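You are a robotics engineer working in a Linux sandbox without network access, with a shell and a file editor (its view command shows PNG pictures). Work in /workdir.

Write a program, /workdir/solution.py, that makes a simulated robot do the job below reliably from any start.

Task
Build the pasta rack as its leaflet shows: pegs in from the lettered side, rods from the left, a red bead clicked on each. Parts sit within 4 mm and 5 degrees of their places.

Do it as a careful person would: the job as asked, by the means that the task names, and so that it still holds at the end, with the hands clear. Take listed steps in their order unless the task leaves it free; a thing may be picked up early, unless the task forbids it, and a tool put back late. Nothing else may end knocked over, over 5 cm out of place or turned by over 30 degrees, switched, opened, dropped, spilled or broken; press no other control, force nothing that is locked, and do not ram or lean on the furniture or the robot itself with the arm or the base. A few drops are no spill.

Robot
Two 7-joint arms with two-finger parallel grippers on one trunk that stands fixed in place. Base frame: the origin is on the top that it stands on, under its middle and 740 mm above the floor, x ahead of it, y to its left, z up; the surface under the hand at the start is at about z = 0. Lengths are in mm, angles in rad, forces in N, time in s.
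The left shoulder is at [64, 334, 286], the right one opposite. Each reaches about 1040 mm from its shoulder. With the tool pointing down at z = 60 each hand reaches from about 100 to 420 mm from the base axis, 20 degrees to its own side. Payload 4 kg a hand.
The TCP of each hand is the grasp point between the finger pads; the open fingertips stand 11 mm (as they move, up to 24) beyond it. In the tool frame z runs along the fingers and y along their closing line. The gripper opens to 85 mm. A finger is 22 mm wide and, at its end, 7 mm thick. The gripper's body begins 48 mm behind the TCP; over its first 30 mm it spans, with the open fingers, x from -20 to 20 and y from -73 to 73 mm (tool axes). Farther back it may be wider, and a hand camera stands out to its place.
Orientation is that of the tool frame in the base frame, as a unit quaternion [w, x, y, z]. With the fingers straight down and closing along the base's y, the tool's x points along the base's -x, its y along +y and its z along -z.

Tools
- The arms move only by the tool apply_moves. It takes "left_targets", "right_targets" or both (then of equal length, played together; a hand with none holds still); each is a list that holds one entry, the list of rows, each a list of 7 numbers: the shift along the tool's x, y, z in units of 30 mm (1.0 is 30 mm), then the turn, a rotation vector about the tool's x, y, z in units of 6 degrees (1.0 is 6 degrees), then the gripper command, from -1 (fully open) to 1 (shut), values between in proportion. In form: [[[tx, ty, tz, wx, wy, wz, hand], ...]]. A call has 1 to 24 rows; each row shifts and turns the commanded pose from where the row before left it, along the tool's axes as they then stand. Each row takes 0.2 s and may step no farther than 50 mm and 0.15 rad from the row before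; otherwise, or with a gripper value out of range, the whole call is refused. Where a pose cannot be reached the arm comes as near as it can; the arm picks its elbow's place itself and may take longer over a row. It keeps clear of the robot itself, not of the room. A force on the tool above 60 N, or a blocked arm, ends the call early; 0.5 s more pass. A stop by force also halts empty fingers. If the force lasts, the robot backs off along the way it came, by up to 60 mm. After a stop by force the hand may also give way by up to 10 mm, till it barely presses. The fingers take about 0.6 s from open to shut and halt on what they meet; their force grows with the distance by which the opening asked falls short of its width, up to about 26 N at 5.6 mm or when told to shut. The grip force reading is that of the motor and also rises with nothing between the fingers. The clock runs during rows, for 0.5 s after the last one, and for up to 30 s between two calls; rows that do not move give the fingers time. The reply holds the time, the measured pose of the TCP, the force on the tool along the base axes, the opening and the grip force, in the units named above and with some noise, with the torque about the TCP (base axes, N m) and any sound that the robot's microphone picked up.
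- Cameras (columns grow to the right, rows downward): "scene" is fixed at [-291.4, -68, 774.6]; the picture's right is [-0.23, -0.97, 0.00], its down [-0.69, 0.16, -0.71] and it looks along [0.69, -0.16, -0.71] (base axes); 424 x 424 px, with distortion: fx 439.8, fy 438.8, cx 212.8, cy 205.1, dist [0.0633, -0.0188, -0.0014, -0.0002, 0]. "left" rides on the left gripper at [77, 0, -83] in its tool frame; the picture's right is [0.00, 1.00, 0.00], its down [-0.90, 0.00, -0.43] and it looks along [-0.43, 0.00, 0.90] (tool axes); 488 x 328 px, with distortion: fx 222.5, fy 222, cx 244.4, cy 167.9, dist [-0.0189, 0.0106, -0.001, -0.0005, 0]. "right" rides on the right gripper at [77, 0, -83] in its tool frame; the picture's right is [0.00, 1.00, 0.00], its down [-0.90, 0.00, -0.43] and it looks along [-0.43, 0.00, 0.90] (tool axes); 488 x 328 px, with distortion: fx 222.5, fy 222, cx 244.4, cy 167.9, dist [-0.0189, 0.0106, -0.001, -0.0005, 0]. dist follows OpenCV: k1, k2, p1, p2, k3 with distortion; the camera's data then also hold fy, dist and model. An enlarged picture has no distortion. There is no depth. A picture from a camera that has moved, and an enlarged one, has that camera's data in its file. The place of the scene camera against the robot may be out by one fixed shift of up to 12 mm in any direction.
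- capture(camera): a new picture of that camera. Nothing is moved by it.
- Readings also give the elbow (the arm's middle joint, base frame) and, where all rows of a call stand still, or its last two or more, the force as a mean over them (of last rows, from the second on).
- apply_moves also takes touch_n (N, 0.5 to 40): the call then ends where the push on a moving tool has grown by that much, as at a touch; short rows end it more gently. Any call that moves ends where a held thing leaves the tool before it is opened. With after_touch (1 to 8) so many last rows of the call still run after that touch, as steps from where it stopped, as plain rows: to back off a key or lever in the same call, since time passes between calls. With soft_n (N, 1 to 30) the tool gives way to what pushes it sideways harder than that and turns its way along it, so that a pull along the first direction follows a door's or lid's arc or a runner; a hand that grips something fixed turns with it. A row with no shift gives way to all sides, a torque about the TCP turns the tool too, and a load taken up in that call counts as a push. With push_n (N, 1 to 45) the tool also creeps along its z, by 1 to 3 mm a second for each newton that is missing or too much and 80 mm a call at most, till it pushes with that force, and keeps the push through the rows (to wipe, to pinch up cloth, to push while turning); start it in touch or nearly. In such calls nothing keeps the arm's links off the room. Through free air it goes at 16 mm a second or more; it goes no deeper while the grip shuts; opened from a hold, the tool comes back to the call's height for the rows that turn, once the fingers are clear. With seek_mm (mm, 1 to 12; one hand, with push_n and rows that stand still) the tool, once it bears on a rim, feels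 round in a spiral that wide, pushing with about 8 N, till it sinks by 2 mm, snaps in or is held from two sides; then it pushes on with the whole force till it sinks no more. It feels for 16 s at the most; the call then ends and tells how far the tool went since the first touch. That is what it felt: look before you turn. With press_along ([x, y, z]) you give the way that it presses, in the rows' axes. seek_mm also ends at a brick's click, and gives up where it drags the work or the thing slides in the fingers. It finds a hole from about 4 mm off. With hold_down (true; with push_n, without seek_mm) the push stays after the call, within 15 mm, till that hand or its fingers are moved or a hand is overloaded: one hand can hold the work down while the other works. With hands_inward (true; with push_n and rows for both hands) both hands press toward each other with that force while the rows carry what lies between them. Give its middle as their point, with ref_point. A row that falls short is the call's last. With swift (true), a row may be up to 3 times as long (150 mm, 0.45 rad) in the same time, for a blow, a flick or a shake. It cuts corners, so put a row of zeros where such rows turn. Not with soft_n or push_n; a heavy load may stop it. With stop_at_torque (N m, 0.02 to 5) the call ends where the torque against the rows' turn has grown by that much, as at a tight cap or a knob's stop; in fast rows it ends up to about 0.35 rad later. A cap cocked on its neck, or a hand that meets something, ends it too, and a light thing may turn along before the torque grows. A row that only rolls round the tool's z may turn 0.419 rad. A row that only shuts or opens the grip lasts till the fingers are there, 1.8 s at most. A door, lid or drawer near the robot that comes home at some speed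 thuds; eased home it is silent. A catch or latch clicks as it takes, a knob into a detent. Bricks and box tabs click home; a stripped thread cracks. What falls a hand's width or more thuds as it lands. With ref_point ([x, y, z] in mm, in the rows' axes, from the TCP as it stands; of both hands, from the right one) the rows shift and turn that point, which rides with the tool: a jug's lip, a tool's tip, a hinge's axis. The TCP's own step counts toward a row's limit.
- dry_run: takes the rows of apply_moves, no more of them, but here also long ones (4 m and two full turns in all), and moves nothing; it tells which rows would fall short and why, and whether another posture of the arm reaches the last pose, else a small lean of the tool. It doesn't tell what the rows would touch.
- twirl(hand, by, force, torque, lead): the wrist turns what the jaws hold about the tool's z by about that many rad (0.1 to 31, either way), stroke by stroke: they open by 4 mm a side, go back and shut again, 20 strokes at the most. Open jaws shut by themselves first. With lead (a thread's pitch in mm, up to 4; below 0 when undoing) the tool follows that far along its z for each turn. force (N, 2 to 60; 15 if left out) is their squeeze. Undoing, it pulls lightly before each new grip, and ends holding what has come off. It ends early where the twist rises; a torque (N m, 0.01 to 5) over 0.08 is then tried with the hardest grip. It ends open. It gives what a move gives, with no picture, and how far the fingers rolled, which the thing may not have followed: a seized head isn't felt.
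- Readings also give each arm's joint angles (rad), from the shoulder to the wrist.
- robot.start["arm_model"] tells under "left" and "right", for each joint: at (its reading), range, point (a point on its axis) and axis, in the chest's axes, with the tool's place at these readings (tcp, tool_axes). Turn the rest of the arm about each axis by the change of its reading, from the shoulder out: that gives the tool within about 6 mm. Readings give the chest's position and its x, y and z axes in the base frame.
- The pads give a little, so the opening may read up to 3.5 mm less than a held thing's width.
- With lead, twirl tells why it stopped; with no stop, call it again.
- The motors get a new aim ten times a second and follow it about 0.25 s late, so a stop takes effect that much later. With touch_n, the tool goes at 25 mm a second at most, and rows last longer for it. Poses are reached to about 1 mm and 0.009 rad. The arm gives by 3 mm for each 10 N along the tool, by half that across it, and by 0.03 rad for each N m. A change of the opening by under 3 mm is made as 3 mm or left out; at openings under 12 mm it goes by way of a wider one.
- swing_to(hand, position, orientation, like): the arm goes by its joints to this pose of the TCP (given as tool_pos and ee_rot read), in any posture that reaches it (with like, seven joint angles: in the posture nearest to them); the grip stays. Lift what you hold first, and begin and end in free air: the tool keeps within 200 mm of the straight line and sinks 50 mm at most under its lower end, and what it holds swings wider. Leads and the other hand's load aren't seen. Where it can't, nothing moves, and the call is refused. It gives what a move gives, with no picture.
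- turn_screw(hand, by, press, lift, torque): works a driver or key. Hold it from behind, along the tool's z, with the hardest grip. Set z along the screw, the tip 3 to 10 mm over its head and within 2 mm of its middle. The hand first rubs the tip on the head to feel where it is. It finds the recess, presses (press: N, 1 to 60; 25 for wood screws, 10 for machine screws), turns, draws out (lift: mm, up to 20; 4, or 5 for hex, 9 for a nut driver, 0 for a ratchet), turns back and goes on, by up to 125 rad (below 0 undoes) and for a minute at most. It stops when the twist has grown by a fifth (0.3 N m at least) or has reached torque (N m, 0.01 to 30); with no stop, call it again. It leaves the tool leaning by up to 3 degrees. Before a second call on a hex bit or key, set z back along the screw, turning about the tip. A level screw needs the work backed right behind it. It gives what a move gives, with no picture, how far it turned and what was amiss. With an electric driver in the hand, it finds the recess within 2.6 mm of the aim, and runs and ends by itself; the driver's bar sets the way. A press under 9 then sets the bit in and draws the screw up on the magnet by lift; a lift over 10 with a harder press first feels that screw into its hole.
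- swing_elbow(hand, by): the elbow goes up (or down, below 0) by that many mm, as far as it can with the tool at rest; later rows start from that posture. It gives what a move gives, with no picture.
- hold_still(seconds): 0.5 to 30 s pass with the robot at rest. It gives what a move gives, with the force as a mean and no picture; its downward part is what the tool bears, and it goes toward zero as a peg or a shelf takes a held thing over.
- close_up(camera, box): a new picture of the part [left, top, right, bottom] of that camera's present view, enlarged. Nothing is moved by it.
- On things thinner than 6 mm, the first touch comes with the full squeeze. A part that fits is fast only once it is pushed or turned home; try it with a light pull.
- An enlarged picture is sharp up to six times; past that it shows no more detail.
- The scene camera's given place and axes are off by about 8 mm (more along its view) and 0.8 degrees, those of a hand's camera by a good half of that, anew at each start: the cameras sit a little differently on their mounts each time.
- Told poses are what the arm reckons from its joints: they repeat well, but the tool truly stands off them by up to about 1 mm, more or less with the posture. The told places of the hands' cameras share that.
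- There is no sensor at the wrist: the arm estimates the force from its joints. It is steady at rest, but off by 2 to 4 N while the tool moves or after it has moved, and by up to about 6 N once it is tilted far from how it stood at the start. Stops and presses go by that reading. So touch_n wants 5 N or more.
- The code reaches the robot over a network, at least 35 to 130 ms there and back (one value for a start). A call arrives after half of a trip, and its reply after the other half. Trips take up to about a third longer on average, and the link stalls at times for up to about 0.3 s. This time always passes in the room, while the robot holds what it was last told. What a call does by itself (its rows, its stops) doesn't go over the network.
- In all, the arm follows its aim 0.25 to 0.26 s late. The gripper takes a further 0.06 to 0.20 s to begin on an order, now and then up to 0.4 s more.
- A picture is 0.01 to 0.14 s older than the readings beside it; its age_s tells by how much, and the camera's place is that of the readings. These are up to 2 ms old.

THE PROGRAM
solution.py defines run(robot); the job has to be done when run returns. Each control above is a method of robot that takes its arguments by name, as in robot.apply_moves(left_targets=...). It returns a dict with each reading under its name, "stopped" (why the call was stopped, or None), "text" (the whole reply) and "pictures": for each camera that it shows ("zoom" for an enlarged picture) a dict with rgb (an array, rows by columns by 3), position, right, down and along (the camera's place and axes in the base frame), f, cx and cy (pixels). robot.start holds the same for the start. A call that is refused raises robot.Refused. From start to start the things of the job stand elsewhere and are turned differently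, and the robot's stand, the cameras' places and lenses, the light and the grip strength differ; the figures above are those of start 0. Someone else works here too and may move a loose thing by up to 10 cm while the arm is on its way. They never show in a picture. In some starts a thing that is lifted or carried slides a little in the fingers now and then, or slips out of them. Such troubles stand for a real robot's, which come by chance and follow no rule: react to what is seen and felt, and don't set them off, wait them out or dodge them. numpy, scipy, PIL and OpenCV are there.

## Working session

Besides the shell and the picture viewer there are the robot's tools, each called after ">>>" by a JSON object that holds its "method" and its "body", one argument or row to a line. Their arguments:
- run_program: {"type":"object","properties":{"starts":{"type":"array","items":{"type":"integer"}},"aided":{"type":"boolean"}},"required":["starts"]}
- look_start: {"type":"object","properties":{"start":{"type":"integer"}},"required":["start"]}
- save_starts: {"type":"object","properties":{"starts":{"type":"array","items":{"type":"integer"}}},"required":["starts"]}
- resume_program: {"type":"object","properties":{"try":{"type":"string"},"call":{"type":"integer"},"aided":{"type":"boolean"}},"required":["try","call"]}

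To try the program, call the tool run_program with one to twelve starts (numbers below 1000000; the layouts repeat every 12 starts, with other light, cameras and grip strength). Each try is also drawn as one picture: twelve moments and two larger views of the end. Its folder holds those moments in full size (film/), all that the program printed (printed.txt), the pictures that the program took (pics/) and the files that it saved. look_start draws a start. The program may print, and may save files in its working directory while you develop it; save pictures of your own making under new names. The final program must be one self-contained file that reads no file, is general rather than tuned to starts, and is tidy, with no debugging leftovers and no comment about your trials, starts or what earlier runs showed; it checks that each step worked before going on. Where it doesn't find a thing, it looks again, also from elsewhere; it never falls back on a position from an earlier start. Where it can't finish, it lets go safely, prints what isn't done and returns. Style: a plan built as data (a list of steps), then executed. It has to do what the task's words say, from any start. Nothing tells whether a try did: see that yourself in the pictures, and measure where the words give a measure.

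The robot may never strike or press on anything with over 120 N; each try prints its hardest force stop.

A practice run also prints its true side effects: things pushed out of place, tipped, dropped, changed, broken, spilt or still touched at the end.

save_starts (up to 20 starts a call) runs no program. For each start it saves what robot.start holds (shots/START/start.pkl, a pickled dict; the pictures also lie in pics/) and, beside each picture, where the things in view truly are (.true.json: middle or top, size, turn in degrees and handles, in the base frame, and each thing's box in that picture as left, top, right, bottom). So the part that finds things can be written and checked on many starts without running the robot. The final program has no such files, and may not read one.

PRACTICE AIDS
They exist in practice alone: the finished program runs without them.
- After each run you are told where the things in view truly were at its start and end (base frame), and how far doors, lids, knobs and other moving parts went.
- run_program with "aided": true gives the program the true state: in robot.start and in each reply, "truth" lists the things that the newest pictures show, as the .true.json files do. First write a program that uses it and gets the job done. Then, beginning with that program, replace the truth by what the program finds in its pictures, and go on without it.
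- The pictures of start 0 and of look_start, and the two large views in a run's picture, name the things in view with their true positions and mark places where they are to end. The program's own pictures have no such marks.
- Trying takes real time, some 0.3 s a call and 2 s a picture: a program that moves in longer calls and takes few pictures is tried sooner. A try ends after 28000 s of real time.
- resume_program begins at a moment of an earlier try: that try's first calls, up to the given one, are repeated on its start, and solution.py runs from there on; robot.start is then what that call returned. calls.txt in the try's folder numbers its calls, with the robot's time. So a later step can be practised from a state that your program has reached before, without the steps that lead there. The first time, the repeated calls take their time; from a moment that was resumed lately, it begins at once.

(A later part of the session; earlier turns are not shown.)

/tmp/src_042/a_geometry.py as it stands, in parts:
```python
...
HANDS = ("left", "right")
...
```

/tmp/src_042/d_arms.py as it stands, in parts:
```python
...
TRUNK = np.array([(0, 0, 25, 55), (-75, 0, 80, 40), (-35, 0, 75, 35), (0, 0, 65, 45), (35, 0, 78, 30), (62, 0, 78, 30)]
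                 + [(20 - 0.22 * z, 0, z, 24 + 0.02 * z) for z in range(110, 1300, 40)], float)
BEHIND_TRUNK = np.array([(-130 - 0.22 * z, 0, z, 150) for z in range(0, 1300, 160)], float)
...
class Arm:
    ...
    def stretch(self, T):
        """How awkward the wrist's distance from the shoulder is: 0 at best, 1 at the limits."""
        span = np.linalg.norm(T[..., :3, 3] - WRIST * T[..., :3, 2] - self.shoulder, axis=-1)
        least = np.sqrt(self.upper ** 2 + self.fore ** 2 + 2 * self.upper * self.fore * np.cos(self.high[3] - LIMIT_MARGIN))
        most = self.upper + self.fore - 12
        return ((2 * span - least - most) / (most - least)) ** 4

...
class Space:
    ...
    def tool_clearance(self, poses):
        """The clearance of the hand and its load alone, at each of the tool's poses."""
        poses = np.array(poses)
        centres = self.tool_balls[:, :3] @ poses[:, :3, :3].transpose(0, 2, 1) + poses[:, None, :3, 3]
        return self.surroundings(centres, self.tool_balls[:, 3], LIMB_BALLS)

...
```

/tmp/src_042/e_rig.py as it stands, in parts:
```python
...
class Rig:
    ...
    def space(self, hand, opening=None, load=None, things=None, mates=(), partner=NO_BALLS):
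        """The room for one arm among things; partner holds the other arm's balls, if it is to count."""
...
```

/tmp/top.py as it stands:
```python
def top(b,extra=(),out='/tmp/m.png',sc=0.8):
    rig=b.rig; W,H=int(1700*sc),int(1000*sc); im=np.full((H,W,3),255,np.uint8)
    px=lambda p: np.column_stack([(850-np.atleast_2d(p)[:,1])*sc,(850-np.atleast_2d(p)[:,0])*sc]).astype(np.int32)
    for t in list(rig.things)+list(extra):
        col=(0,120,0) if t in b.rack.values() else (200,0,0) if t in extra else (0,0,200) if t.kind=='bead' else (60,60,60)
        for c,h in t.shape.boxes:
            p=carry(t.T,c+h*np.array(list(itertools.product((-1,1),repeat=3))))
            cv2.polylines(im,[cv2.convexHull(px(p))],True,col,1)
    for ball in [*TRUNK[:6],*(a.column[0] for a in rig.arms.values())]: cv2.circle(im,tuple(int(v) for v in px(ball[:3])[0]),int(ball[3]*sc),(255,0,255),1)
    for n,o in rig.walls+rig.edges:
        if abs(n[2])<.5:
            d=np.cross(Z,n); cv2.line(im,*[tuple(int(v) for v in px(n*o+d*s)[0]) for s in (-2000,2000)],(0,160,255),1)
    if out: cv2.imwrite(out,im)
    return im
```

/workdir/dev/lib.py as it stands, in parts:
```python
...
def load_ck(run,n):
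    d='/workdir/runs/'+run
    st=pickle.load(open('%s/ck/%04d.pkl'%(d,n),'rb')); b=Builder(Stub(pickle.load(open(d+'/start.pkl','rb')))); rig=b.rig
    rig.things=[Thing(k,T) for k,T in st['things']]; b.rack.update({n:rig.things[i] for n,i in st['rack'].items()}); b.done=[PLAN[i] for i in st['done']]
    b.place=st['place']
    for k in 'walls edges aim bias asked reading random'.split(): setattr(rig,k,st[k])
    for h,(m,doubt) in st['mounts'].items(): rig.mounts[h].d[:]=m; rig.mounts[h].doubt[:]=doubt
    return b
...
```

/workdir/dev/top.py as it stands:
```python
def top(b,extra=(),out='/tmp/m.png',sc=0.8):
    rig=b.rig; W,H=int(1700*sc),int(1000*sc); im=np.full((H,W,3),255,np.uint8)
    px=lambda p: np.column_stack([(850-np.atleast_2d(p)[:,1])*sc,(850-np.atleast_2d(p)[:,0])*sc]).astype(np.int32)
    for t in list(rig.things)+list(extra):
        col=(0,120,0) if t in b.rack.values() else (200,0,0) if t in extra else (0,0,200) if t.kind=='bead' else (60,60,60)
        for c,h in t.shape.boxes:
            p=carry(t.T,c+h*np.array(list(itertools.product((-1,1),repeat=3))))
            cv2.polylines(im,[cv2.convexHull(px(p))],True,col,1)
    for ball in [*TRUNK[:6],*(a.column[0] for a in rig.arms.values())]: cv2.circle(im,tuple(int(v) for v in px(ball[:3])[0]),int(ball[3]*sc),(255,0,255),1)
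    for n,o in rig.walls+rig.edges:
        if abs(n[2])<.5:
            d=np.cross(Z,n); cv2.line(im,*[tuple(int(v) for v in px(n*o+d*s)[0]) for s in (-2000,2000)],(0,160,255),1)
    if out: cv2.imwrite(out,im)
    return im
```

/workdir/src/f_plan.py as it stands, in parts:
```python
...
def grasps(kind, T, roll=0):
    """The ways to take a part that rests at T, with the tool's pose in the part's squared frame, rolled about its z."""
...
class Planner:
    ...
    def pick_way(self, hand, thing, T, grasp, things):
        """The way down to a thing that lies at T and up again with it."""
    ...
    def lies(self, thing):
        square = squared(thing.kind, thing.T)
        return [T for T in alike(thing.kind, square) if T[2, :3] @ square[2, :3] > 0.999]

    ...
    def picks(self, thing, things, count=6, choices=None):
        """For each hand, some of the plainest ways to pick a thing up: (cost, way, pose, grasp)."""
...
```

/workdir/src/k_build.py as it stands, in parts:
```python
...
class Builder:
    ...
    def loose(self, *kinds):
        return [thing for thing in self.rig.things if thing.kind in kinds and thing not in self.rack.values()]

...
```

```bash
cd /workdir; cat > /tmp/t3.py <<'E'
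exec(open('/workdir/dev/lib.py').read()); exec(open('/workdir/dev/top.py').read())
b=load_ck('043_start59',1305); rig=b.rig
print(TRUNK, BEHIND_TRUNK, rig.walls, rig.edges, [a.column for a in rig.arms.values()])
bead=b.loose('bead')[0]; print(bead.T)
for h in HANDS:
    for g in grasps('bead',bead.T):
        for T in b.planner.lies(bead):
            at=T@g.G; st=rig.arms[h].stretch(at)
            if st<1:
                sp=rig.space(h,g.opening,things=[t for t in rig.things if t is not bead])
                c=sp.tool_clearance([at])[0]
                if c>-15: print(h,g.tilt,at[:3,2].round(2),at[:3,0].round(2),'stretch %.2f clear %.1f'%(st,c), bool(b.planner.pick_way(h,bead,T,g,rig.things)))
print(len(b.planner.picks(bead,rig.things)))
E
OMP_NUM_THREADS=1 python /tmp/t3.py; sed -n 1,135p src/d_arms.py
```

```text
[[   0.     0.    25.    55. ]
 [ -75.     0.    80.    40. ]
 [ -35.     0.    75.    35. ]
 [   0.     0.    65.    45. ]
 [  35.     0.    78.    30. ]
 [  62.     0.    78.    30. ]
 [  -4.2    0.   110.    26.2]
 [ -13.     0.   150.    27. ]
 [ -21.8    0.   190.    27.8]
 [ -30.6    0.   230.    28.6]
 [ -39.4    0.   270.    29.4]
 [ -48.2    0.   310.    30.2]
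 [ -57.     0.   350.    31. ]
 [ -65.8    0.   390.    31.8]
 [ -74.6    0.   430.    32.6]
 [ -83.4    0.   470.    33.4]
 [ -92.2    0.   510.    34.2]
 [-101.     0.   550.    35. ]
 [-109.8    0.   590.    35.8]
 [-118.6    0.   630.    36.6]
 [-127.4    0.   670.    37.4]
 [-136.2    0.   710.    38.2]
 [-145.     0.   750.    39. ]
 [-153.8    0.   790.    39.8]
 [-162.6    0.   830.    40.6]
 [-171.4    0.   870.    41.4]
 [-180.2    0.   910.    42.2]
 [-189.     0.   950.    43. ]
 [-197.8    0.   990.    43.8]
 [-206.6    0.  1030.    44.6]
 [-215.4    0.  1070.    45.4]
 [-224.2    0.  1110.    46.2]
 [-233.     0.  1150.    47. ]
 [-241.8    0.  1190.    47.8]
 [-250.6    0.  1230.    48.6]
 [-259.4    0.  1270.    49.4]] [[-130.     0.     0.   150. ]
 [-165.2    0.   160.   150. ]
 [-200.4    0.   320.   150. ]
 [-235.6    0.   480.   150. ]
 [-270.8    0.   640.   150. ]
 [-306.     0.   800.   150. ]
 [-341.2    0.   960.   150. ]
 [-376.4    0.  1120.   150. ]
 [-411.6    0.  1280.   150. ]] [(array([-0.71, -0.71,  0.  ]), np.float64(384.8015514446655)), (array([ 0.71, -0.71,  0.  ]), np.float64(532.5727265770298)), (array([0.71, 0.71, 0.  ]), np.float64(1088.3586565896562)), (array([-1., -0., -0.]), 480.0)] [(array([-0.71,  0.71,  0.  ]), np.float64(246.95183950935893)), (array([-0.71, -0.71,  0.  ]), np.float64(389.8015514446655)), (array([ 0.71, -0.71,  0.  ]), np.float64(537.5727265770298)), (array([0.71, 0.71, 0.  ]), np.float64(1093.3586565896562))] [array([[ 60.1, 330.2,  20. ,  52. ],
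       [ 60.1, 330.2,  55. ,  52. ],
       [ 60.1, 330.2,  90. ,  52. ],
       [ 60.1, 330.2, 125. ,  52. ],
       [ 60.1, 330.2, 160. ,  52. ],
       [ 60.1, 330.2, 195. ,  52. ],
       [ 60.1, 330.2, 230. ,  52. ],
       [ 60.1, 330.2, 285.8,  70. ]]), array([[  60.1, -329.8,   20. ,   52. ],
       [  60.1, -329.8,   55. ,   52. ],
       [  60.1, -329.8,   90. ,   52. ],
       [  60.1, -329.8,  125. ,   52. ],
       [  60.1, -329.8,  160. ,   52. ],
       [  60.1, -329.8,  195. ,   52. ],
       [  60.1, -329.8,  230. ,   52. ],
       [  60.1, -329.8,  285.8,   70. ]])]
[[   1.     -0.      0.   -105.29]
 [   0.      1.      0.     54.51]
 [   0.      0.      1.      0.  ]
 [   0.      0.      0.      1.  ]]
left 0 [ 0.  0. -1.] [-1. -0.  0.] stretch 0.41 clear 4.1 False
left 0 [ 0.  0. -1.] [-0.94 -0.34  0.  ] stretch 0.41 clear 4.1 False
left 0 [ 0.  0. -1.] [-0.77 -0.64  0.  ] stretch 0.41 clear 4.1 False
left 0 [ 0.  0. -1.] [-0.5  -0.87  0.  ] stretch 0.41 clear 4.1 False
left 0 [ 0.  0. -1.] [-0.17 -0.98  0.  ] stretch 0.41 clear 4.1 False
left 0 [ 0.  0. -1.] [ 0.17 -0.98  0.  ] stretch 0.41 clear 4.1 False
left 0 [ 0.  0. -1.] [ 0.5  -0.87  0.  ] stretch 0.41 clear 4.1 False
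left 0 [ 0.  0. -1.] [ 0.77 -0.64  0.  ] stretch 0.41 clear 4.1 False
left 0 [ 0.  0. -1.] [ 0.94 -0.34  0.  ] stretch 0.41 clear 4.1 False
left 0 [ 0.  0. -1.] [1. 0. 0.] stretch 0.41 clear 4.1 False
left 0 [ 0.  0. -1.] [0.94 0.34 0.  ] stretch 0.41 clear 4.1 False
left 0 [ 0.  0. -1.] [0.77 0.64 0.  ] stretch 0.41 clear 4.1 False
left 0 [ 0.  0. -1.] [0.5  0.87 0.  ] stretch 0.41 clear 4.1 False
left 0 [ 0.  0. -1.] [0.17 0.98 0.  ] stretch 0.41 clear 4.1 False
left 0 [ 0.  0. -1.] [-0.17  0.98  0.  ] stretch 0.41 clear 4.1 False
left 0 [ 0.  0. -1.] [-0.5   0.87  0.  ] stretch 0.41 clear 4.1 False
left 0 [ 0.  0. -1.] [-0.77  0.64  0.  ] stretch 0.41 clear 4.1 False
left 0 [ 0.  0. -1.] [-0.94  0.34  0.  ] stretch 0.41 clear 4.1 False
left 0 [ 0.  0. -1.] [1. 0. 0.] stretch 0.41 clear 4.1 False
left 0 [ 0.  0. -1.] [0.94 0.34 0.  ] stretch 0.41 clear 4.1 False
left 0 [ 0.  0. -1.] [0.77 0.64 0.  ] stretch 0.41 clear 4.1 False
left 0 [ 0.  0. -1.] [0.5  0.87 0.  ] stretch 0.41 clear 4.1 False
left 0 [ 0.  0. -1.] [0.17 0.98 0.  ] stretch 0.41 clear 4.1 False
left 0 [ 0.  0. -1.] [-0.17  0.98  0.  ] stretch 0.41 clear 4.1 False
left 0 [ 0.  0. -1.] [-0.5   0.87  0.  ] stretch 0.41 clear 4.1 False
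left 0 [ 0.  0. -1.] [-0.77  0.64  0.  ] stretch 0.41 clear 4.1 False
left 0 [ 0.  0. -1.] [-0.94  0.34  0.  ] stretch 0.41 clear 4.1 False
left 0 [ 0.  0. -1.] [-1. -0.  0.] stretch 0.41 clear 4.1 False
left 0 [ 0.  0. -1.] [-0.94 -0.34  0.  ] stretch 0.41 clear 4.1 False
left 0 [ 0.  0. -1.] [-0.77 -0.64  0.  ] stretch 0.41 clear 4.1 False
left 0 [ 0.  0. -1.] [-0.5  -0.87  0.  ] stretch 0.41 clear 4.1 False
left 0 [ 0.  0. -1.] [-0.17 -0.98  0.  ] stretch 0.41 clear 4.1 False
left 0 [ 0.  0. -1.] [ 0.17 -0.98  0.  ] stretch 0.41 clear 4.1 False
left 0 [ 0.  0. -1.] [ 0.5  -0.87  0.  ] stretch 0.41 clear 4.1 False
left 0 [ 0.  0. -1.] [ 0.77 -0.64  0.  ] stretch 0.41 clear 4.1 False
left 0 [ 0.  0. -1.] [ 0.94 -0.34  0.  ] stretch 0.41 clear 4.1 False
left 15 [-0.26 -0.   -0.97] [-0.97 -0.    0.26] stretch 0.84 clear 4.9 False
left 15 [ 0.13 -0.22 -0.97] [ 0.48 -0.84  0.26] stretch 0.80 clear 4.9 False
left 15 [ 0.2  -0.17 -0.97] [ 0.74 -0.62  0.26] stretch 0.44 clear 4.9 False
left 15 [ 0.24 -0.09 -0.97] [ 0.91 -0.33  0.26] stretch 0.22 clear 4.9 False
left 15 [ 0.26  0.   -0.97] [0.97 0.   0.26] stretch 0.11 clear 4.9 False
left 15 [ 0.24  0.09 -0.97] [0.91 0.33 0.26] stretch 0.06 clear 4.9 False
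left 15 [ 0.2   0.17 -0.97] [0.74 0.62 0.26] stretch 0.04 clear 4.9 False
left 15 [ 0.13  0.22 -0.97] [0.48 0.84 0.26] stretch 0.03 clear 4.9 False
left 15 [ 0.04  0.25 -0.97] [0.17 0.95 0.26] stretch 0.04 clear 4.9 False
left 15 [-0.04  0.25 -0.97] [-0.17  0.95  0.26] stretch 0.06 clear 4.9 False
left 15 [-0.13  0.22 -0.97] [-0.48  0.84  0.26] stretch 0.12 clear 4.9 False
left 15 [-0.2   0.17 -0.97] [-0.74  0.62  0.26] stretch 0.24 clear 4.9 False
left 15 [-0.24  0.09 -0.97] [-0.91  0.33  0.26] stretch 0.47 clear 4.9 False
left 15 [-0.26 -0.   -0.97] [ 0.97  0.   -0.26] stretch 0.84 clear 4.9 False
left 15 [ 0.13 -0.22 -0.97] [-0.48  0.84 -0.26] stretch 0.80 clear 4.9 False
left 15 [ 0.2  -0.17 -0.97] [-0.74  0.62 -0.26] stretch 0.44 clear 4.9 False
left 15 [ 0.24 -0.09 -0.97] [-0.91  0.33 -0.26] stretch 0.22 clear 4.9 False
left 15 [ 0.26  0.   -0.97] [-0.97 -0.   -0.26] stretch 0.11 clear 4.9 False
left 15 [ 0.24  0.09 -0.97] [-0.91 -0.33 -0.26] stretch 0.06 clear 4.9 False
left 15 [ 0.2   0.17 -0.97] [-0.74 -0.62 -0.26] stretch 0.04 clear 4.9 False
left 15 [ 0.13  0.22 -0.97] [-0.48 -0.84 -0.26] stretch 0.03 clear 4.9 False
left 15 [ 0.04  0.25 -0.97] [-0.17 -0.95 -0.26] stretch 0.04 clear 4.9 False
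left 15 [-0.04  0.25 -0.97] [ 0.17 -0.95 -0.26] stretch 0.06 clear 4.9 False
left 15 [-0.13  0.22 -0.97] [ 0.48 -0.84 -0.26] stretch 0.12 clear 4.9 False
left 15 [-0.2   0.17 -0.97] [ 0.74 -0.62 -0.26] stretch 0.24 clear 4.9 False
left 15 [-0.24  0.09 -0.97] [ 0.91 -0.33 -0.26] stretch 0.47 clear 4.9 False
left 15 [ 0.26  0.   -0.97] [-0.97 -0.   -0.26] stretch 0.11 clear 4.9 False
left 15 [ 0.24  0.09 -0.97] [-0.91 -0.33 -0.26] stretch 0.06 clear 4.9 False
left 15 [ 0.2   0.17 -0.97] [-0.74 -0.62 -0.26] stretch 0.04 clear 4.9 False
left 15 [ 0.13  0.22 -0.97] [-0.48 -0.84 -0.26] stretch 0.03 clear 4.9 False
left 15 [ 0.04  0.25 -0.97] [-0.17 -0.95 -0.26] stretch 0.04 clear 4.9 False
left 15 [-0.04  0.25 -0.97] [ 0.17 -0.95 -0.26] stretch 0.06 clear 4.9 False
left 15 [-0.13  0.22 -0.97] [ 0.48 -0.84 -0.26] stretch 0.12 clear 4.9 False
left 15 [-0.2   0.17 -0.97] [ 0.74 -0.62 -0.26] stretch 0.24 clear 4.9 False
left 15 [-0.24  0.09 -0.97] [ 0.91 -0.33 -0.26] stretch 0.47 clear 4.9 False
left 15 [-0.26 -0.   -0.97] [ 0.97  0.   -0.26] stretch 0.84 clear 4.9 False
left 15 [ 0.13 -0.22 -0.97] [-0.48  0.84 -0.26] stretch 0.80 clear 4.9 False
left 15 [ 0.2  -0.17 -0.97] [-0.74  0.62 -0.26] stretch 0.44 clear 4.9 False
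left 15 [ 0.24 -0.09 -0.97] [-0.91  0.33 -0.26] stretch 0.22 clear 4.9 False
left 15 [ 0.26  0.   -0.97] [0.97 0.   0.26] stretch 0.11 clear 4.9 False
left 15 [ 0.24  0.09 -0.97] [0.91 0.33 0.26] stretch 0.06 clear 4.9 False
left 15 [ 0.2   0.17 -0.97] [0.74 0.62 0.26] stretch 0.04 clear 4.9 False
left 15 [ 0.13  0.22 -0.97] [0.48 0.84 0.26] stretch 0.03 clear 4.9 False
left 15 [ 0.04  0.25 -0.97] [0.17 0.95 0.26] stretch 0.04 clear 4.9 False
left 15 [-0.04  0.25 -0.97] [-0.17  0.95  0.26] stretch 0.06 clear 4.9 False
left 15 [-0.13  0.22 -0.97] [-0.48  0.84  0.26] stretch 0.12 clear 4.9 False
left 15 [-0.2   0.17 -0.97] [-0.74  0.62  0.26] stretch 0.24 clear 4.9 False
left 15 [-0.24  0.09 -0.97] [-0.91  0.33  0.26] stretch 0.47 clear 4.9 False
left 15 [-0.26 -0.   -0.97] [-0.97 -0.    0.26] stretch 0.84 clear 4.9 False
left 15 [ 0.13 -0.22 -0.97] [ 0.48 -0.84  0.26] stretch 0.80 clear 4.9 False
left 15 [ 0.2  -0.17 -0.97] [ 0.74 -0.62  0.26] stretch 0.44 clear 4.9 False
left 15 [ 0.24 -0.09 -0.97] [ 0.91 -0.33  0.26] stretch 0.22 clear 4.9 False
left 27 [ 0.23 -0.39 -0.89] [ 0.45 -0.77  0.45] stretch 0.98 clear 5.2 False
left 27 [ 0.35 -0.29 -0.89] [ 0.68 -0.57  0.45] stretch 0.34 clear 5.2 False
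left 27 [ 0.43 -0.16 -0.89] [ 0.84 -0.3   0.45] stretch 0.10 clear 5.2 False
left 27 [ 0.45  0.   -0.89] [0.89 0.   0.45] stretch 0.02 clear 5.2 False
left 27 [ 0.43  0.16 -0.89] [0.84 0.3  0.45] stretch 0.00 clear 5.2 False
left 27 [ 0.35  0.29 -0.89] [0.68 0.57 0.45] stretch 0.00 clear 5.2 False
left 27 [ 0.23  0.39 -0.89] [0.45 0.77 0.45] stretch 0.00 clear 5.2 False
left 27 [ 0.08  0.45 -0.89] [0.15 0.88 0.45] stretch 0.00 clear 5.2 False
left 27 [-0.08  0.45 -0.89] [-0.15  0.88  0.45] stretch 0.00 clear 5.2 False
left 27 [-0.23  0.39 -0.89] [-0.45  0.77  0.45] stretch 0.02 clear 5.2 False
left 27 [-0.35  0.29 -0.89] [-0.68  0.57  0.45] stretch 0.11 clear 5.2 False
left 27 [-0.43  0.16 -0.89] [-0.84  0.3   0.45] stretch 0.38 clear 5.2 False
left 27 [ 0.23 -0.39 -0.89] [-0.45  0.77 -0.45] stretch 0.98 clear 5.2 False
left 27 [ 0.35 -0.29 -0.89] [-0.68  0.57 -0.45] stretch 0.34 clear 5.2 False
left 27 [ 0.43 -0.16 -0.89] [-0.84  0.3  -0.45] stretch 0.10 clear 5.2 False
left 27 [ 0.45  0.   -0.89] [-0.89 -0.   -0.45] stretch 0.02 clear 5.2 False
left 27 [ 0.43  0.16 -0.89] [-0.84 -0.3  -0.45] stretch 0.00 clear 5.2 False
left 27 [ 0.35  0.29 -0.89] [-0.68 -0.57 -0.45] stretch 0.00 clear 5.2 False
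left 27 [ 0.23  0.39 -0.89] [-0.45 -0.77 -0.45] stretch 0.00 clear 5.2 False
left 27 [ 0.08  0.45 -0.89] [-0.15 -0.88 -0.45] stretch 0.00 clear 5.2 False
left 27 [-0.08  0.45 -0.89] [ 0.15 -0.88 -0.45] stretch 0.00 clear 5.2 False
left 27 [-0.23  0.39 -0.89] [ 0.45 -0.77 -0.45] stretch 0.02 clear 5.2 False
left 27 [-0.35  0.29 -0.89] [ 0.68 -0.57 -0.45] stretch 0.11 clear 5.2 False
left 27 [-0.43  0.16 -0.89] [ 0.84 -0.3  -0.45] stretch 0.38 clear 5.2 False
left 27 [ 0.45  0.   -0.89] [-0.89 -0.   -0.45] stretch 0.02 clear 5.2 False
left 27 [ 0.43  0.16 -0.89] [-0.84 -0.3  -0.45] stretch 0.00 clear 5.2 False
left 27 [ 0.35  0.29 -0.89] [-0.68 -0.57 -0.45] stretch 0.00 clear 5.2 False
left 27 [ 0.23  0.39 -0.89] [-0.45 -0.77 -0.45] stretch 0.00 clear 5.2 False
left 27 [ 0.08  0.45 -0.89] [-0.15 -0.88 -0.45] stretch 0.00 clear 5.2 False
left 27 [-0.08  0.45 -0.89] [ 0.15 -0.88 -0.45] stretch 0.00 clear 5.2 False
left 27 [-0.23  0.39 -0.89] [ 0.45 -0.77 -0.45] stretch 0.02 clear 5.2 False
left 27 [-0.35  0.29 -0.89] [ 0.68 -0.57 -0.45] stretch 0.11 clear 5.2 False
left 27 [-0.43  0.16 -0.89] [ 0.84 -0.3  -0.45] stretch 0.38 clear 5.2 False
left 27 [ 0.23 -0.39 -0.89] [-0.45  0.77 -0.45] stretch 0.98 clear 5.2 False
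left 27 [ 0.35 -0.29 -0.89] [-0.68  0.57 -0.45] stretch 0.34 clear 5.2 False
left 27 [ 0.43 -0.16 -0.89] [-0.84  0.3  -0.45] stretch 0.10 clear 5.2 False
left 27 [ 0.45  0.   -0.89] [0.89 0.   0.45] stretch 0.02 clear 5.2 False
left 27 [ 0.43  0.16 -0.89] [0.84 0.3  0.45] stretch 0.00 clear 5.2 False
left 27 [ 0.35  0.29 -0.89] [0.68 0.57 0.45] stretch 0.00 clear 5.2 False
left 27 [ 0.23  0.39 -0.89] [0.45 0.77 0.45] stretch 0.00 clear 5.2 False
left 27 [ 0.08  0.45 -0.89] [0.15 0.88 0.45] stretch 0.00 clear 5.2 False
left 27 [-0.08  0.45 -0.89] [-0.15  0.88  0.45] stretch 0.00 clear 5.2 False
left 27 [-0.23  0.39 -0.89] [-0.45  0.77  0.45] stretch 0.02 clear 5.2 False
left 27 [-0.35  0.29 -0.89] [-0.68  0.57  0.45] stretch 0.11 clear 5.2 False
left 27 [-0.43  0.16 -0.89] [-0.84  0.3   0.45] stretch 0.38 clear 5.2 False
left 27 [ 0.23 -0.39 -0.89] [ 0.45 -0.77  0.45] stretch 0.98 clear 5.2 False
left 27 [ 0.35 -0.29 -0.89] [ 0.68 -0.57  0.45] stretch 0.34 clear 5.2 False
left 27 [ 0.43 -0.16 -0.89] [ 0.84 -0.3   0.45] stretch 0.10 clear 5.2 False
left 38 [ 0.31 -0.53 -0.79] [ 0.39 -0.68  0.62] stretch 0.93 clear 5.3 False
left 38 [ 0.47 -0.4  -0.79] [ 0.6  -0.51  0.62] stretch 0.22 clear 5.3 False
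left 38 [ 0.58 -0.21 -0.79] [ 0.74 -0.27  0.62] stretch 0.03 clear 5.3 False
left 38 [ 0.62  0.   -0.79] [0.79 0.   0.62] stretch 0.00 clear 5.3 False
left 38 [ 0.58  0.21 -0.79] [0.74 0.27 0.62] stretch 0.00 clear 5.3 False
left 38 [ 0.47  0.4  -0.79] [0.6  0.51 0.62] stretch 0.00 clear 5.3 False
left 38 [ 0.31  0.53 -0.79] [0.39 0.68 0.62] stretch 0.00 clear 5.3 False
left 38 [ 0.11  0.61 -0.79] [0.14 0.78 0.62] stretch 0.00 clear 5.3 False
left 38 [-0.11  0.61 -0.79] [-0.14  0.78  0.62] stretch 0.00 clear 5.3 False
left 38 [-0.31  0.53 -0.79] [-0.39  0.68  0.62] stretch 0.00 clear 5.3 False
left 38 [-0.47  0.4  -0.79] [-0.6   0.51  0.62] stretch 0.04 clear 5.3 False
left 38 [-0.58  0.21 -0.79] [-0.74  0.27  0.62] stretch 0.26 clear 5.3 False
left 38 [ 0.31 -0.53 -0.79] [-0.39  0.68 -0.62] stretch 0.93 clear 5.3 False
left 38 [ 0.47 -0.4  -0.79] [-0.6   0.51 -0.62] stretch 0.22 clear 5.3 False
left 38 [ 0.58 -0.21 -0.79] [-0.74  0.27 -0.62] stretch 0.03 clear 5.3 False
left 38 [ 0.62  0.   -0.79] [-0.79 -0.   -0.62] stretch 0.00 clear 5.3 False
left 38 [ 0.58  0.21 -0.79] [-0.74 -0.27 -0.62] stretch 0.00 clear 5.3 False
left 38 [ 0.47  0.4  -0.79] [-0.6  -0.51 -0.62] stretch 0.00 clear 5.3 False
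left 38 [ 0.31  0.53 -0.79] [-0.39 -0.68 -0.62] stretch 0.00 clear 5.3 False
left 38 [ 0.11  0.61 -0.79] [-0.14 -0.78 -0.62] stretch 0.00 clear 5.3 False
left 38 [-0.11  0.61 -0.79] [ 0.14 -0.78 -0.62] stretch 0.00 clear 5.3 False
left 38 [-0.31  0.53 -0.79] [ 0.39 -0.68 -0.62] stretch 0.00 clear 5.3 False
left 38 [-0.47  0.4  -0.79] [ 0.6  -0.51 -0.62] stretch 0.04 clear 5.3 False
left 38 [-0.58  0.21 -0.79] [ 0.74 -0.27 -0.62] stretch 0.26 clear 5.3 False
left 38 [ 0.62  0.   -0.79] [-0.79 -0.   -0.62] stretch 0.00 clear 5.3 False
left 38 [ 0.58  0.21 -0.79] [-0.74 -0.27 -0.62] stretch 0.00 clear 5.3 False
left 38 [ 0.47  0.4  -0.79] [-0.6  -0.51 -0.62] stretch 0.00 clear 5.3 False
left 38 [ 0.31  0.53 -0.79] [-0.39 -0.68 -0.62] stretch 0.00 clear 5.3 False
left 38 [ 0.11  0.61 -0.79] [-0.14 -0.78 -0.62] stretch 0.00 clear 5.3 False
left 38 [-0.11  0.61 -0.79] [ 0.14 -0.78 -0.62] stretch 0.00 clear 5.3 False
< truncated lines 229-594 >
...5 -0.68] [ 0.64  0.23 -0.73] stretch 0.00 clear 5.3 False
right 47 [-0.56 -0.47 -0.68] [ 0.52  0.44 -0.73] stretch 0.00 clear 5.3 False
right 47 [-0.37 -0.63 -0.68] [ 0.34  0.59 -0.73] stretch 0.03 clear 5.3 False
right 47 [-0.13 -0.72 -0.68] [ 0.12  0.67 -0.73] stretch 0.11 clear 5.3 False
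right 47 [ 0.13 -0.72 -0.68] [-0.12  0.67 -0.73] stretch 0.21 clear 5.3 False
right 47 [ 0.37 -0.63 -0.68] [-0.34  0.59 -0.73] stretch 0.23 clear 5.3 False
right 47 [ 0.56 -0.47 -0.68] [-0.52  0.44 -0.73] stretch 0.15 clear 5.3 False
right 47 [ 0.69 -0.25 -0.68] [-0.64  0.23 -0.73] stretch 0.05 clear 5.3 False
right 47 [ 0.73  0.   -0.68] [-0.68 -0.   -0.73] stretch 0.00 clear 5.3 False
right 47 [ 0.69  0.25 -0.68] [-0.64 -0.23 -0.73] stretch 0.00 clear 5.3 False
right 47 [ 0.56  0.47 -0.68] [-0.52 -0.44 -0.73] stretch 0.02 clear 5.3 False
right 47 [ 0.37  0.63 -0.68] [-0.34 -0.59 -0.73] stretch 0.30 clear 5.3 False
right 47 [-0.69  0.25 -0.68] [ 0.64 -0.23 -0.73] stretch 0.54 clear 5.3 False
right 47 [ 0.73  0.   -0.68] [-0.68 -0.   -0.73] stretch 0.00 clear 5.3 False
right 47 [ 0.69  0.25 -0.68] [-0.64 -0.23 -0.73] stretch 0.00 clear 5.3 False
right 47 [ 0.56  0.47 -0.68] [-0.52 -0.44 -0.73] stretch 0.02 clear 5.3 False
right 47 [ 0.37  0.63 -0.68] [-0.34 -0.59 -0.73] stretch 0.30 clear 5.3 False
right 47 [-0.69  0.25 -0.68] [ 0.64 -0.23 -0.73] stretch 0.54 clear 5.3 False
right 47 [-0.73 -0.   -0.68] [ 0.68  0.   -0.73] stretch 0.06 clear 5.3 False
right 47 [-0.69 -0.25 -0.68] [ 0.64  0.23 -0.73] stretch 0.00 clear 5.3 False
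right 47 [-0.56 -0.47 -0.68] [ 0.52  0.44 -0.73] stretch 0.00 clear 5.3 False
right 47 [-0.37 -0.63 -0.68] [ 0.34  0.59 -0.73] stretch 0.03 clear 5.3 False
right 47 [-0.13 -0.72 -0.68] [ 0.12  0.67 -0.73] stretch 0.11 clear 5.3 False
right 47 [ 0.13 -0.72 -0.68] [-0.12  0.67 -0.73] stretch 0.21 clear 5.3 False
right 47 [ 0.37 -0.63 -0.68] [-0.34  0.59 -0.73] stretch 0.23 clear 5.3 False
right 47 [ 0.56 -0.47 -0.68] [-0.52  0.44 -0.73] stretch 0.15 clear 5.3 False
right 47 [ 0.69 -0.25 -0.68] [-0.64  0.23 -0.73] stretch 0.05 clear 5.3 False
right 47 [ 0.73  0.   -0.68] [0.68 0.   0.73] stretch 0.00 clear 5.3 False
right 47 [ 0.69  0.25 -0.68] [0.64 0.23 0.73] stretch 0.00 clear 5.3 False
right 47 [ 0.56  0.47 -0.68] [0.52 0.44 0.73] stretch 0.02 clear 5.3 False
right 47 [ 0.37  0.63 -0.68] [0.34 0.59 0.73] stretch 0.30 clear 5.3 False
right 47 [-0.69  0.25 -0.68] [-0.64  0.23  0.73] stretch 0.54 clear 5.3 False
right 47 [-0.73 -0.   -0.68] [-0.68 -0.    0.73] stretch 0.06 clear 5.3 False
right 47 [-0.69 -0.25 -0.68] [-0.64 -0.23  0.73] stretch 0.00 clear 5.3 False
right 47 [-0.56 -0.47 -0.68] [-0.52 -0.44  0.73] stretch 0.00 clear 5.3 False
right 47 [-0.37 -0.63 -0.68] [-0.34 -0.59  0.73] stretch 0.03 clear 5.3 False
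right 47 [-0.13 -0.72 -0.68] [-0.12 -0.67  0.73] stretch 0.11 clear 5.3 False
right 47 [ 0.13 -0.72 -0.68] [ 0.12 -0.67  0.73] stretch 0.21 clear 5.3 False
right 47 [ 0.37 -0.63 -0.68] [ 0.34 -0.59  0.73] stretch 0.23 clear 5.3 False
right 47 [ 0.56 -0.47 -0.68] [ 0.52 -0.44  0.73] stretch 0.15 clear 5.3 False
right 47 [ 0.69 -0.25 -0.68] [ 0.64 -0.23  0.73] stretch 0.05 clear 5.3 False
right 55 [-0.82 -0.   -0.57] [-0.57 -0.    0.82] stretch 0.04 clear 5.1 False
right 55 [-0.77 -0.28 -0.57] [-0.54 -0.2   0.82] stretch 0.00 clear 5.1 False
right 55 [-0.63 -0.53 -0.57] [-0.44 -0.37  0.82] stretch 0.01 clear 5.1 False
right 55 [-0.41 -0.71 -0.57] [-0.29 -0.5   0.82] stretch 0.08 clear 5.1 False
right 55 [-0.14 -0.81 -0.57] [-0.1  -0.56  0.82] stretch 0.26 clear 5.1 False
right 55 [ 0.14 -0.81 -0.57] [ 0.1  -0.56  0.82] stretch 0.44 clear 5.1 False
right 55 [ 0.41 -0.71 -0.57] [ 0.29 -0.5   0.82] stretch 0.47 clear 5.1 False
right 55 [ 0.63 -0.53 -0.57] [ 0.44 -0.37  0.82] stretch 0.33 clear 5.1 False
right 55 [ 0.77 -0.28 -0.57] [ 0.54 -0.2   0.82] stretch 0.13 clear 5.1 False
right 55 [ 0.82  0.   -0.57] [0.57 0.   0.82] stretch 0.02 clear 5.1 False
right 55 [ 0.77  0.28 -0.57] [0.54 0.2  0.82] stretch 0.00 clear 5.1 False
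right 55 [ 0.63  0.53 -0.57] [0.44 0.37 0.82] stretch 0.01 clear 5.1 False
right 55 [ 0.41  0.71 -0.57] [0.29 0.5  0.82] stretch 0.25 clear 5.1 False
right 55 [-0.77  0.28 -0.57] [-0.54  0.2   0.82] stretch 0.50 clear 5.1 False
right 55 [-0.82 -0.   -0.57] [ 0.57  0.   -0.82] stretch 0.04 clear -11.8 False
right 55 [-0.77 -0.28 -0.57] [ 0.54  0.2  -0.82] stretch 0.00 clear -11.8 False
right 55 [-0.63 -0.53 -0.57] [ 0.44  0.37 -0.82] stretch 0.01 clear -11.8 False
right 55 [-0.41 -0.71 -0.57] [ 0.29  0.5  -0.82] stretch 0.08 clear -11.8 False
right 55 [-0.14 -0.81 -0.57] [ 0.1   0.56 -0.82] stretch 0.26 clear -11.8 False
right 55 [ 0.14 -0.81 -0.57] [-0.1   0.56 -0.82] stretch 0.44 clear -11.8 False
right 55 [ 0.41 -0.71 -0.57] [-0.29  0.5  -0.82] stretch 0.47 clear -11.8 False
right 55 [ 0.63 -0.53 -0.57] [-0.44  0.37 -0.82] stretch 0.33 clear -11.8 False
right 55 [ 0.77 -0.28 -0.57] [-0.54  0.2  -0.82] stretch 0.13 clear -11.8 False
right 55 [ 0.82  0.   -0.57] [-0.57 -0.   -0.82] stretch 0.02 clear -11.8 False
right 55 [ 0.77  0.28 -0.57] [-0.54 -0.2  -0.82] stretch 0.00 clear -11.8 False
right 55 [ 0.63  0.53 -0.57] [-0.44 -0.37 -0.82] stretch 0.01 clear -11.8 False
right 55 [ 0.41  0.71 -0.57] [-0.29 -0.5  -0.82] stretch 0.25 clear -11.8 False
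right 55 [-0.77  0.28 -0.57] [ 0.54 -0.2  -0.82] stretch 0.50 clear -11.8 False
right 55 [ 0.82  0.   -0.57] [-0.57 -0.   -0.82] stretch 0.02 clear -11.8 False
right 55 [ 0.77  0.28 -0.57] [-0.54 -0.2  -0.82] stretch 0.00 clear -11.8 False
right 55 [ 0.63  0.53 -0.57] [-0.44 -0.37 -0.82] stretch 0.01 clear -11.8 False
right 55 [ 0.41  0.71 -0.57] [-0.29 -0.5  -0.82] stretch 0.25 clear -11.8 False
right 55 [-0.77  0.28 -0.57] [ 0.54 -0.2  -0.82] stretch 0.50 clear -11.8 False
right 55 [-0.82 -0.   -0.57] [ 0.57  0.   -0.82] stretch 0.04 clear -11.8 False
right 55 [-0.77 -0.28 -0.57] [ 0.54  0.2  -0.82] stretch 0.00 clear -11.8 False
right 55 [-0.63 -0.53 -0.57] [ 0.44  0.37 -0.82] stretch 0.01 clear -11.8 False
right 55 [-0.41 -0.71 -0.57] [ 0.29  0.5  -0.82] stretch 0.08 clear -11.8 False
right 55 [-0.14 -0.81 -0.57] [ 0.1   0.56 -0.82] stretch 0.26 clear -11.8 False
right 55 [ 0.14 -0.81 -0.57] [-0.1   0.56 -0.82] stretch 0.44 clear -11.8 False
right 55 [ 0.41 -0.71 -0.57] [-0.29  0.5  -0.82] stretch 0.47 clear -11.8 False
right 55 [ 0.63 -0.53 -0.57] [-0.44  0.37 -0.82] stretch 0.33 clear -11.8 False
right 55 [ 0.77 -0.28 -0.57] [-0.54  0.2  -0.82] stretch 0.13 clear -11.8 False
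right 55 [ 0.82  0.   -0.57] [0.57 0.   0.82] stretch 0.02 clear 5.1 False
right 55 [ 0.77  0.28 -0.57] [0.54 0.2  0.82] stretch 0.00 clear 5.1 False
right 55 [ 0.63  0.53 -0.57] [0.44 0.37 0.82] stretch 0.01 clear 5.1 False
right 55 [ 0.41  0.71 -0.57] [0.29 0.5  0.82] stretch 0.25 clear 5.1 False
right 55 [-0.77  0.28 -0.57] [-0.54  0.2   0.82] stretch 0.50 clear 5.1 False
right 55 [-0.82 -0.   -0.57] [-0.57 -0.    0.82] stretch 0.04 clear 5.1 False
right 55 [-0.77 -0.28 -0.57] [-0.54 -0.2   0.82] stretch 0.00 clear 5.1 False
right 55 [-0.63 -0.53 -0.57] [-0.44 -0.37  0.82] stretch 0.01 clear 5.1 False
right 55 [-0.41 -0.71 -0.57] [-0.29 -0.5   0.82] stretch 0.08 clear 5.1 False
right 55 [-0.14 -0.81 -0.57] [-0.1  -0.56  0.82] stretch 0.26 clear 5.1 False
right 55 [ 0.14 -0.81 -0.57] [ 0.1  -0.56  0.82] stretch 0.44 clear 5.1 False
right 55 [ 0.41 -0.71 -0.57] [ 0.29 -0.5   0.82] stretch 0.47 clear 5.1 False
right 55 [ 0.63 -0.53 -0.57] [ 0.44 -0.37  0.82] stretch 0.33 clear 5.1 False
right 55 [ 0.77 -0.28 -0.57] [ 0.54 -0.2   0.82] stretch 0.13 clear 5.1 False
0


# ------------------------------------------------------------------ the arms' kinematics and bulk

WRIST = 309.5
LIMIT_MARGIN = 0.12
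TRUNK = np.array([(0, 0, 25, 55), (-75, 0, 80, 40), (-35, 0, 75, 35), (0, 0, 65, 45), (35, 0, 78, 30), (62, 0, 78, 30)]
                 + [(20 - 0.22 * z, 0, z, 24 + 0.02 * z) for z in range(110, 1300, 40)], float)
BEHIND_TRUNK = np.array([(-130 - 0.22 * z, 0, z, 150) for z in range(0, 1300, 160)], float)
BERTH, SHOULDER_EASE = 55.0, 5.0


def hand_balls(opening):
    """Balls (x, y, z, radius) in the tool's frame that fill the hand."""
    tip, pad = tip_reach(opening), opening / 2
    outer = np.array([0, 53.5 + 0.11 * opening, -64 - 0.22 * opening])
    knuckle, root = np.array([0, pad + 26, tip - 53]), np.array([0, 13, -78])
    finger = [(x, pad + 3.5, tip - 3.5, 3.8) for x in (-7.5, 0, 7.5)]
    finger += [(x, pad + 6.5, tip - z, 7.2) for x in (-4.5, 4.5) for z in (12, 22, 32)]
    finger += [(*(knuckle + (outer - knuckle) * s), 10.5) for s in (0, 0.25, 0.5, 0.75, 1)]
    finger += [(*(np.array([x, pad + 7.5, tip - 43]) * (1 - s) + s * (root + x * X)), 8)
               for x in (-9, 9) for s in (0, 0.25, 0.5)]
    finger += [(0, pad + 16, tip - 49, 10), (0, 22, -72, 23), (64, 33, -151, 24), (-40, 12, -100, 23)]
    finger = np.array(finger, float)
    body = [(0, 0, -68, 23), (0, 0, -122, 48), (83, 0, -96, 25), (55, 0, -112, 15), (64, 0, -151, 22)]
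    body += [(0, 0, z, 48) for z in (-165, -200, -235, -270)]
    return np.vstack([finger, finger * (1, -1, 1, 1), body])


def spin(axis, angles):
    K = np.cross(np.eye(3), axis)
    return np.eye(3) + np.sin(angles)[:, None, None] * K + (1 - np.cos(angles))[:, None, None] * (K @ K)


class Arm:
    """One arm's kinematics, for many postures at once."""

    def __init__(self, model, chest):
        self.at = np.array(model["at"])
        self.low, self.high = np.array(model["range"]).T
        self.axis = unit(np.array(model["axis"]) @ chest[:3, :3].T)
        self.point = carry(chest, model["point"])
        axes = Rotation.from_matrix(np.array(model["tool_axes"]).T).as_matrix()
        self.home = chest @ pose(model["tcp"], axes)
        self.shoulder = np.r_[self.point[0, :2], self.point[1, 2]]
        self.upper, self.fore = (np.linalg.norm(self.point[k + 2] - self.point[k]) for k in (1, 3))
        turns, _ = self.links(np.zeros((1, 7)))
        upright = np.array([turns[k][0] @ self.axis[k] for k in range(7)])
        self.sense = np.sign([upright[k, 1 if k % 2 else 2] for k in range(7)])
        self.upright = self.tool(np.zeros((1, 7)))[0, :3, :3]
        self.column = np.array([(*self.shoulder[:2], z, 52) for z in range(20, 240, 35)] + [(*self.shoulder, 70)])

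    def links(self, q):
        R, t, turns, shifts = np.eye(3)[None], np.zeros((1, 3)), [], []
        for k in range(7):
            step = spin(self.axis[k], q[:, k] - self.at[k])
            t = t + (R @ (self.point[k] - step @ self.point[k])[..., None])[..., 0]
            R = R @ step
            turns.append(R)
            shifts.append(t)
        return turns, shifts

    def tool(self, q, links=None):
        turns, shifts = links or self.links(q)
        T = np.tile(np.eye(4), (len(q), 1, 1))
        T[:, :3, :3], T[:, :3, 3] = turns[6], shifts[6]
        return T @ self.home

    def solve(self, T, q, rounds=6):
        """The postures nearest to q that put the tool at T, and which of them truly do."""
        for k in range(rounds + 1):
            turns, shifts = links = self.links(q)
            now = self.tool(q, links)
            error = np.hstack([(T[:3, 3] - now[:, :3, 3]) / 300,
                               0.5 * np.cross(now[:, :3, :3], T[:3, :3], axis=-2).sum(-1)])
            if k == rounds or np.abs(error).max() < 3e-4:
                break
            axes = np.stack([R @ a for R, a in zip(turns, self.axis)], 1)
            points = np.stack([R @ p + t for R, t, p in zip(turns, shifts, self.point)], 1)
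            J = np.concatenate([np.cross(axes, now[:, None, :3, 3] - points) / 300, axes], 2)
            pull = np.linalg.solve(J.transpose(0, 2, 1) @ J + 1e-3 * np.eye(6), error[..., None])
            q = q + np.clip((J @ pull)[..., 0], -0.3, 0.3)
        return q, (np.abs(error).max(1) < 3e-3) & (self.room(q) > 0)

    def room(self, q):
        """How far the postures stay from the joints' limits, beyond a margin."""
        return np.minimum(q - self.low, self.high - q).min(-1) - LIMIT_MARGIN

    def stretch(self, T):
        """How awkward the wrist's distance from the shoulder is: 0 at best, 1 at the limits."""
        span = np.linalg.norm(T[..., :3, 3] - WRIST * T[..., :3, 2] - self.shoulder, axis=-1)
        least = np.sqrt(self.upper ** 2 + self.fore ** 2 + 2 * self.upper * self.fore * np.cos(self.high[3] - LIMIT_MARGIN))
        most = self.upper + self.fore - 12
        return ((2 * span - least - most) / (most - least)) ** 4

    def postures(self, T, swivels=(0, -20, 20, -40, 40, -65, 65)):
        """Postures for a tool pose, with the elbow swung by these angles from its highest place."""
        reach = T[:3, 3] - WRIST * T[:3, 2] - self.shoulder
        span = np.linalg.norm(reach)
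        if not abs(self.upper - self.fore) + 20 < span < self.upper + self.fore - 12:
            return np.zeros((0, 7))
        axes = facing(X, reach, Z + 1e-3 * X)[:3, :3]
        ahead = (self.upper ** 2 - self.fore ** 2 + span ** 2) / (2 * span)
        swivel, shoulder, wrist = np.array(list(itertools.product(np.radians(swivels), (1, -1), (1, -1)))).T
        elbow = ahead * axes[:, 2] + np.sqrt(self.upper ** 2 - ahead ** 2) * (
            np.cos(swivel)[:, None] * axes[:, 0] + np.sin(swivel)[:, None] * axes[:, 1])
        R, angles = np.eye(3)[None], []
        for way, sign in ((elbow, shoulder), (reach - elbow, 1), (T[:3, :3] @ self.upright.T[:, 2], wrist)):
            local = (R.transpose(0, 2, 1) @ unit(way)[..., None])[..., 0]
            angles += [np.arctan2(sign * local[:, 1], sign * local[:, 0]), sign * np.arccos(np.clip(local[:, 2], -1, 1))]
            R = R @ spin(Z, angles[-2]) @ spin(Y, angles[-1])
        rest = R.transpose(0, 2, 1) @ T[:3, :3] @ self.upright.T
        q = np.column_stack(angles + [np.arctan2(rest[:, 1, 0], rest[:, 0, 0])]) * self.sense
        q, good = self.solve(T, q[self.room(q) > -0.1]) if (self.room(q) > -0.1).any() else (q, np.zeros(len(q), bool))
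        return q[good]

    def balls(self, q, tool_balls):
        """Centres and radii of the balls that fill the arm's links and what its tool bears."""
        turns, shifts = links = self.links(q)
        shoulder, elbow, wrist = (turns[k] @ self.point[k] + shifts[k] for k in (1, 3, 5))
        limbs = [shoulder + (elbow - shoulder) * s for s in np.linspace(0.15, 1, 7)]
        limbs += [elbow + (wrist - elbow) * s for s in np.linspace(0.2, 1, 6)]
        T = self.tool(q, links)
        borne = tool_balls[:, :3] @ T[:, :3, :3].transpose(0, 2, 1) + T[:, None, :3, 3]
        radii = np.r_[62, 56, 54, 54, 56, 62, 72, 60, 52, 48, 48, 50, 58, tool_balls[:, 3]]
        return np.concatenate([np.stack(limbs, 1), borne], 1), radii


LIMB_BALLS = 13


def box_gaps(box, centres, radii):
    """How far each ball stays from a placed box."""
    beyond = np.abs(carry(box[0], centres)) - box[1]
    return np.linalg.norm(np.maximum(beyond, 0), axis=-1) + np.minimum(beyond.max(-1), 0) - radii
```

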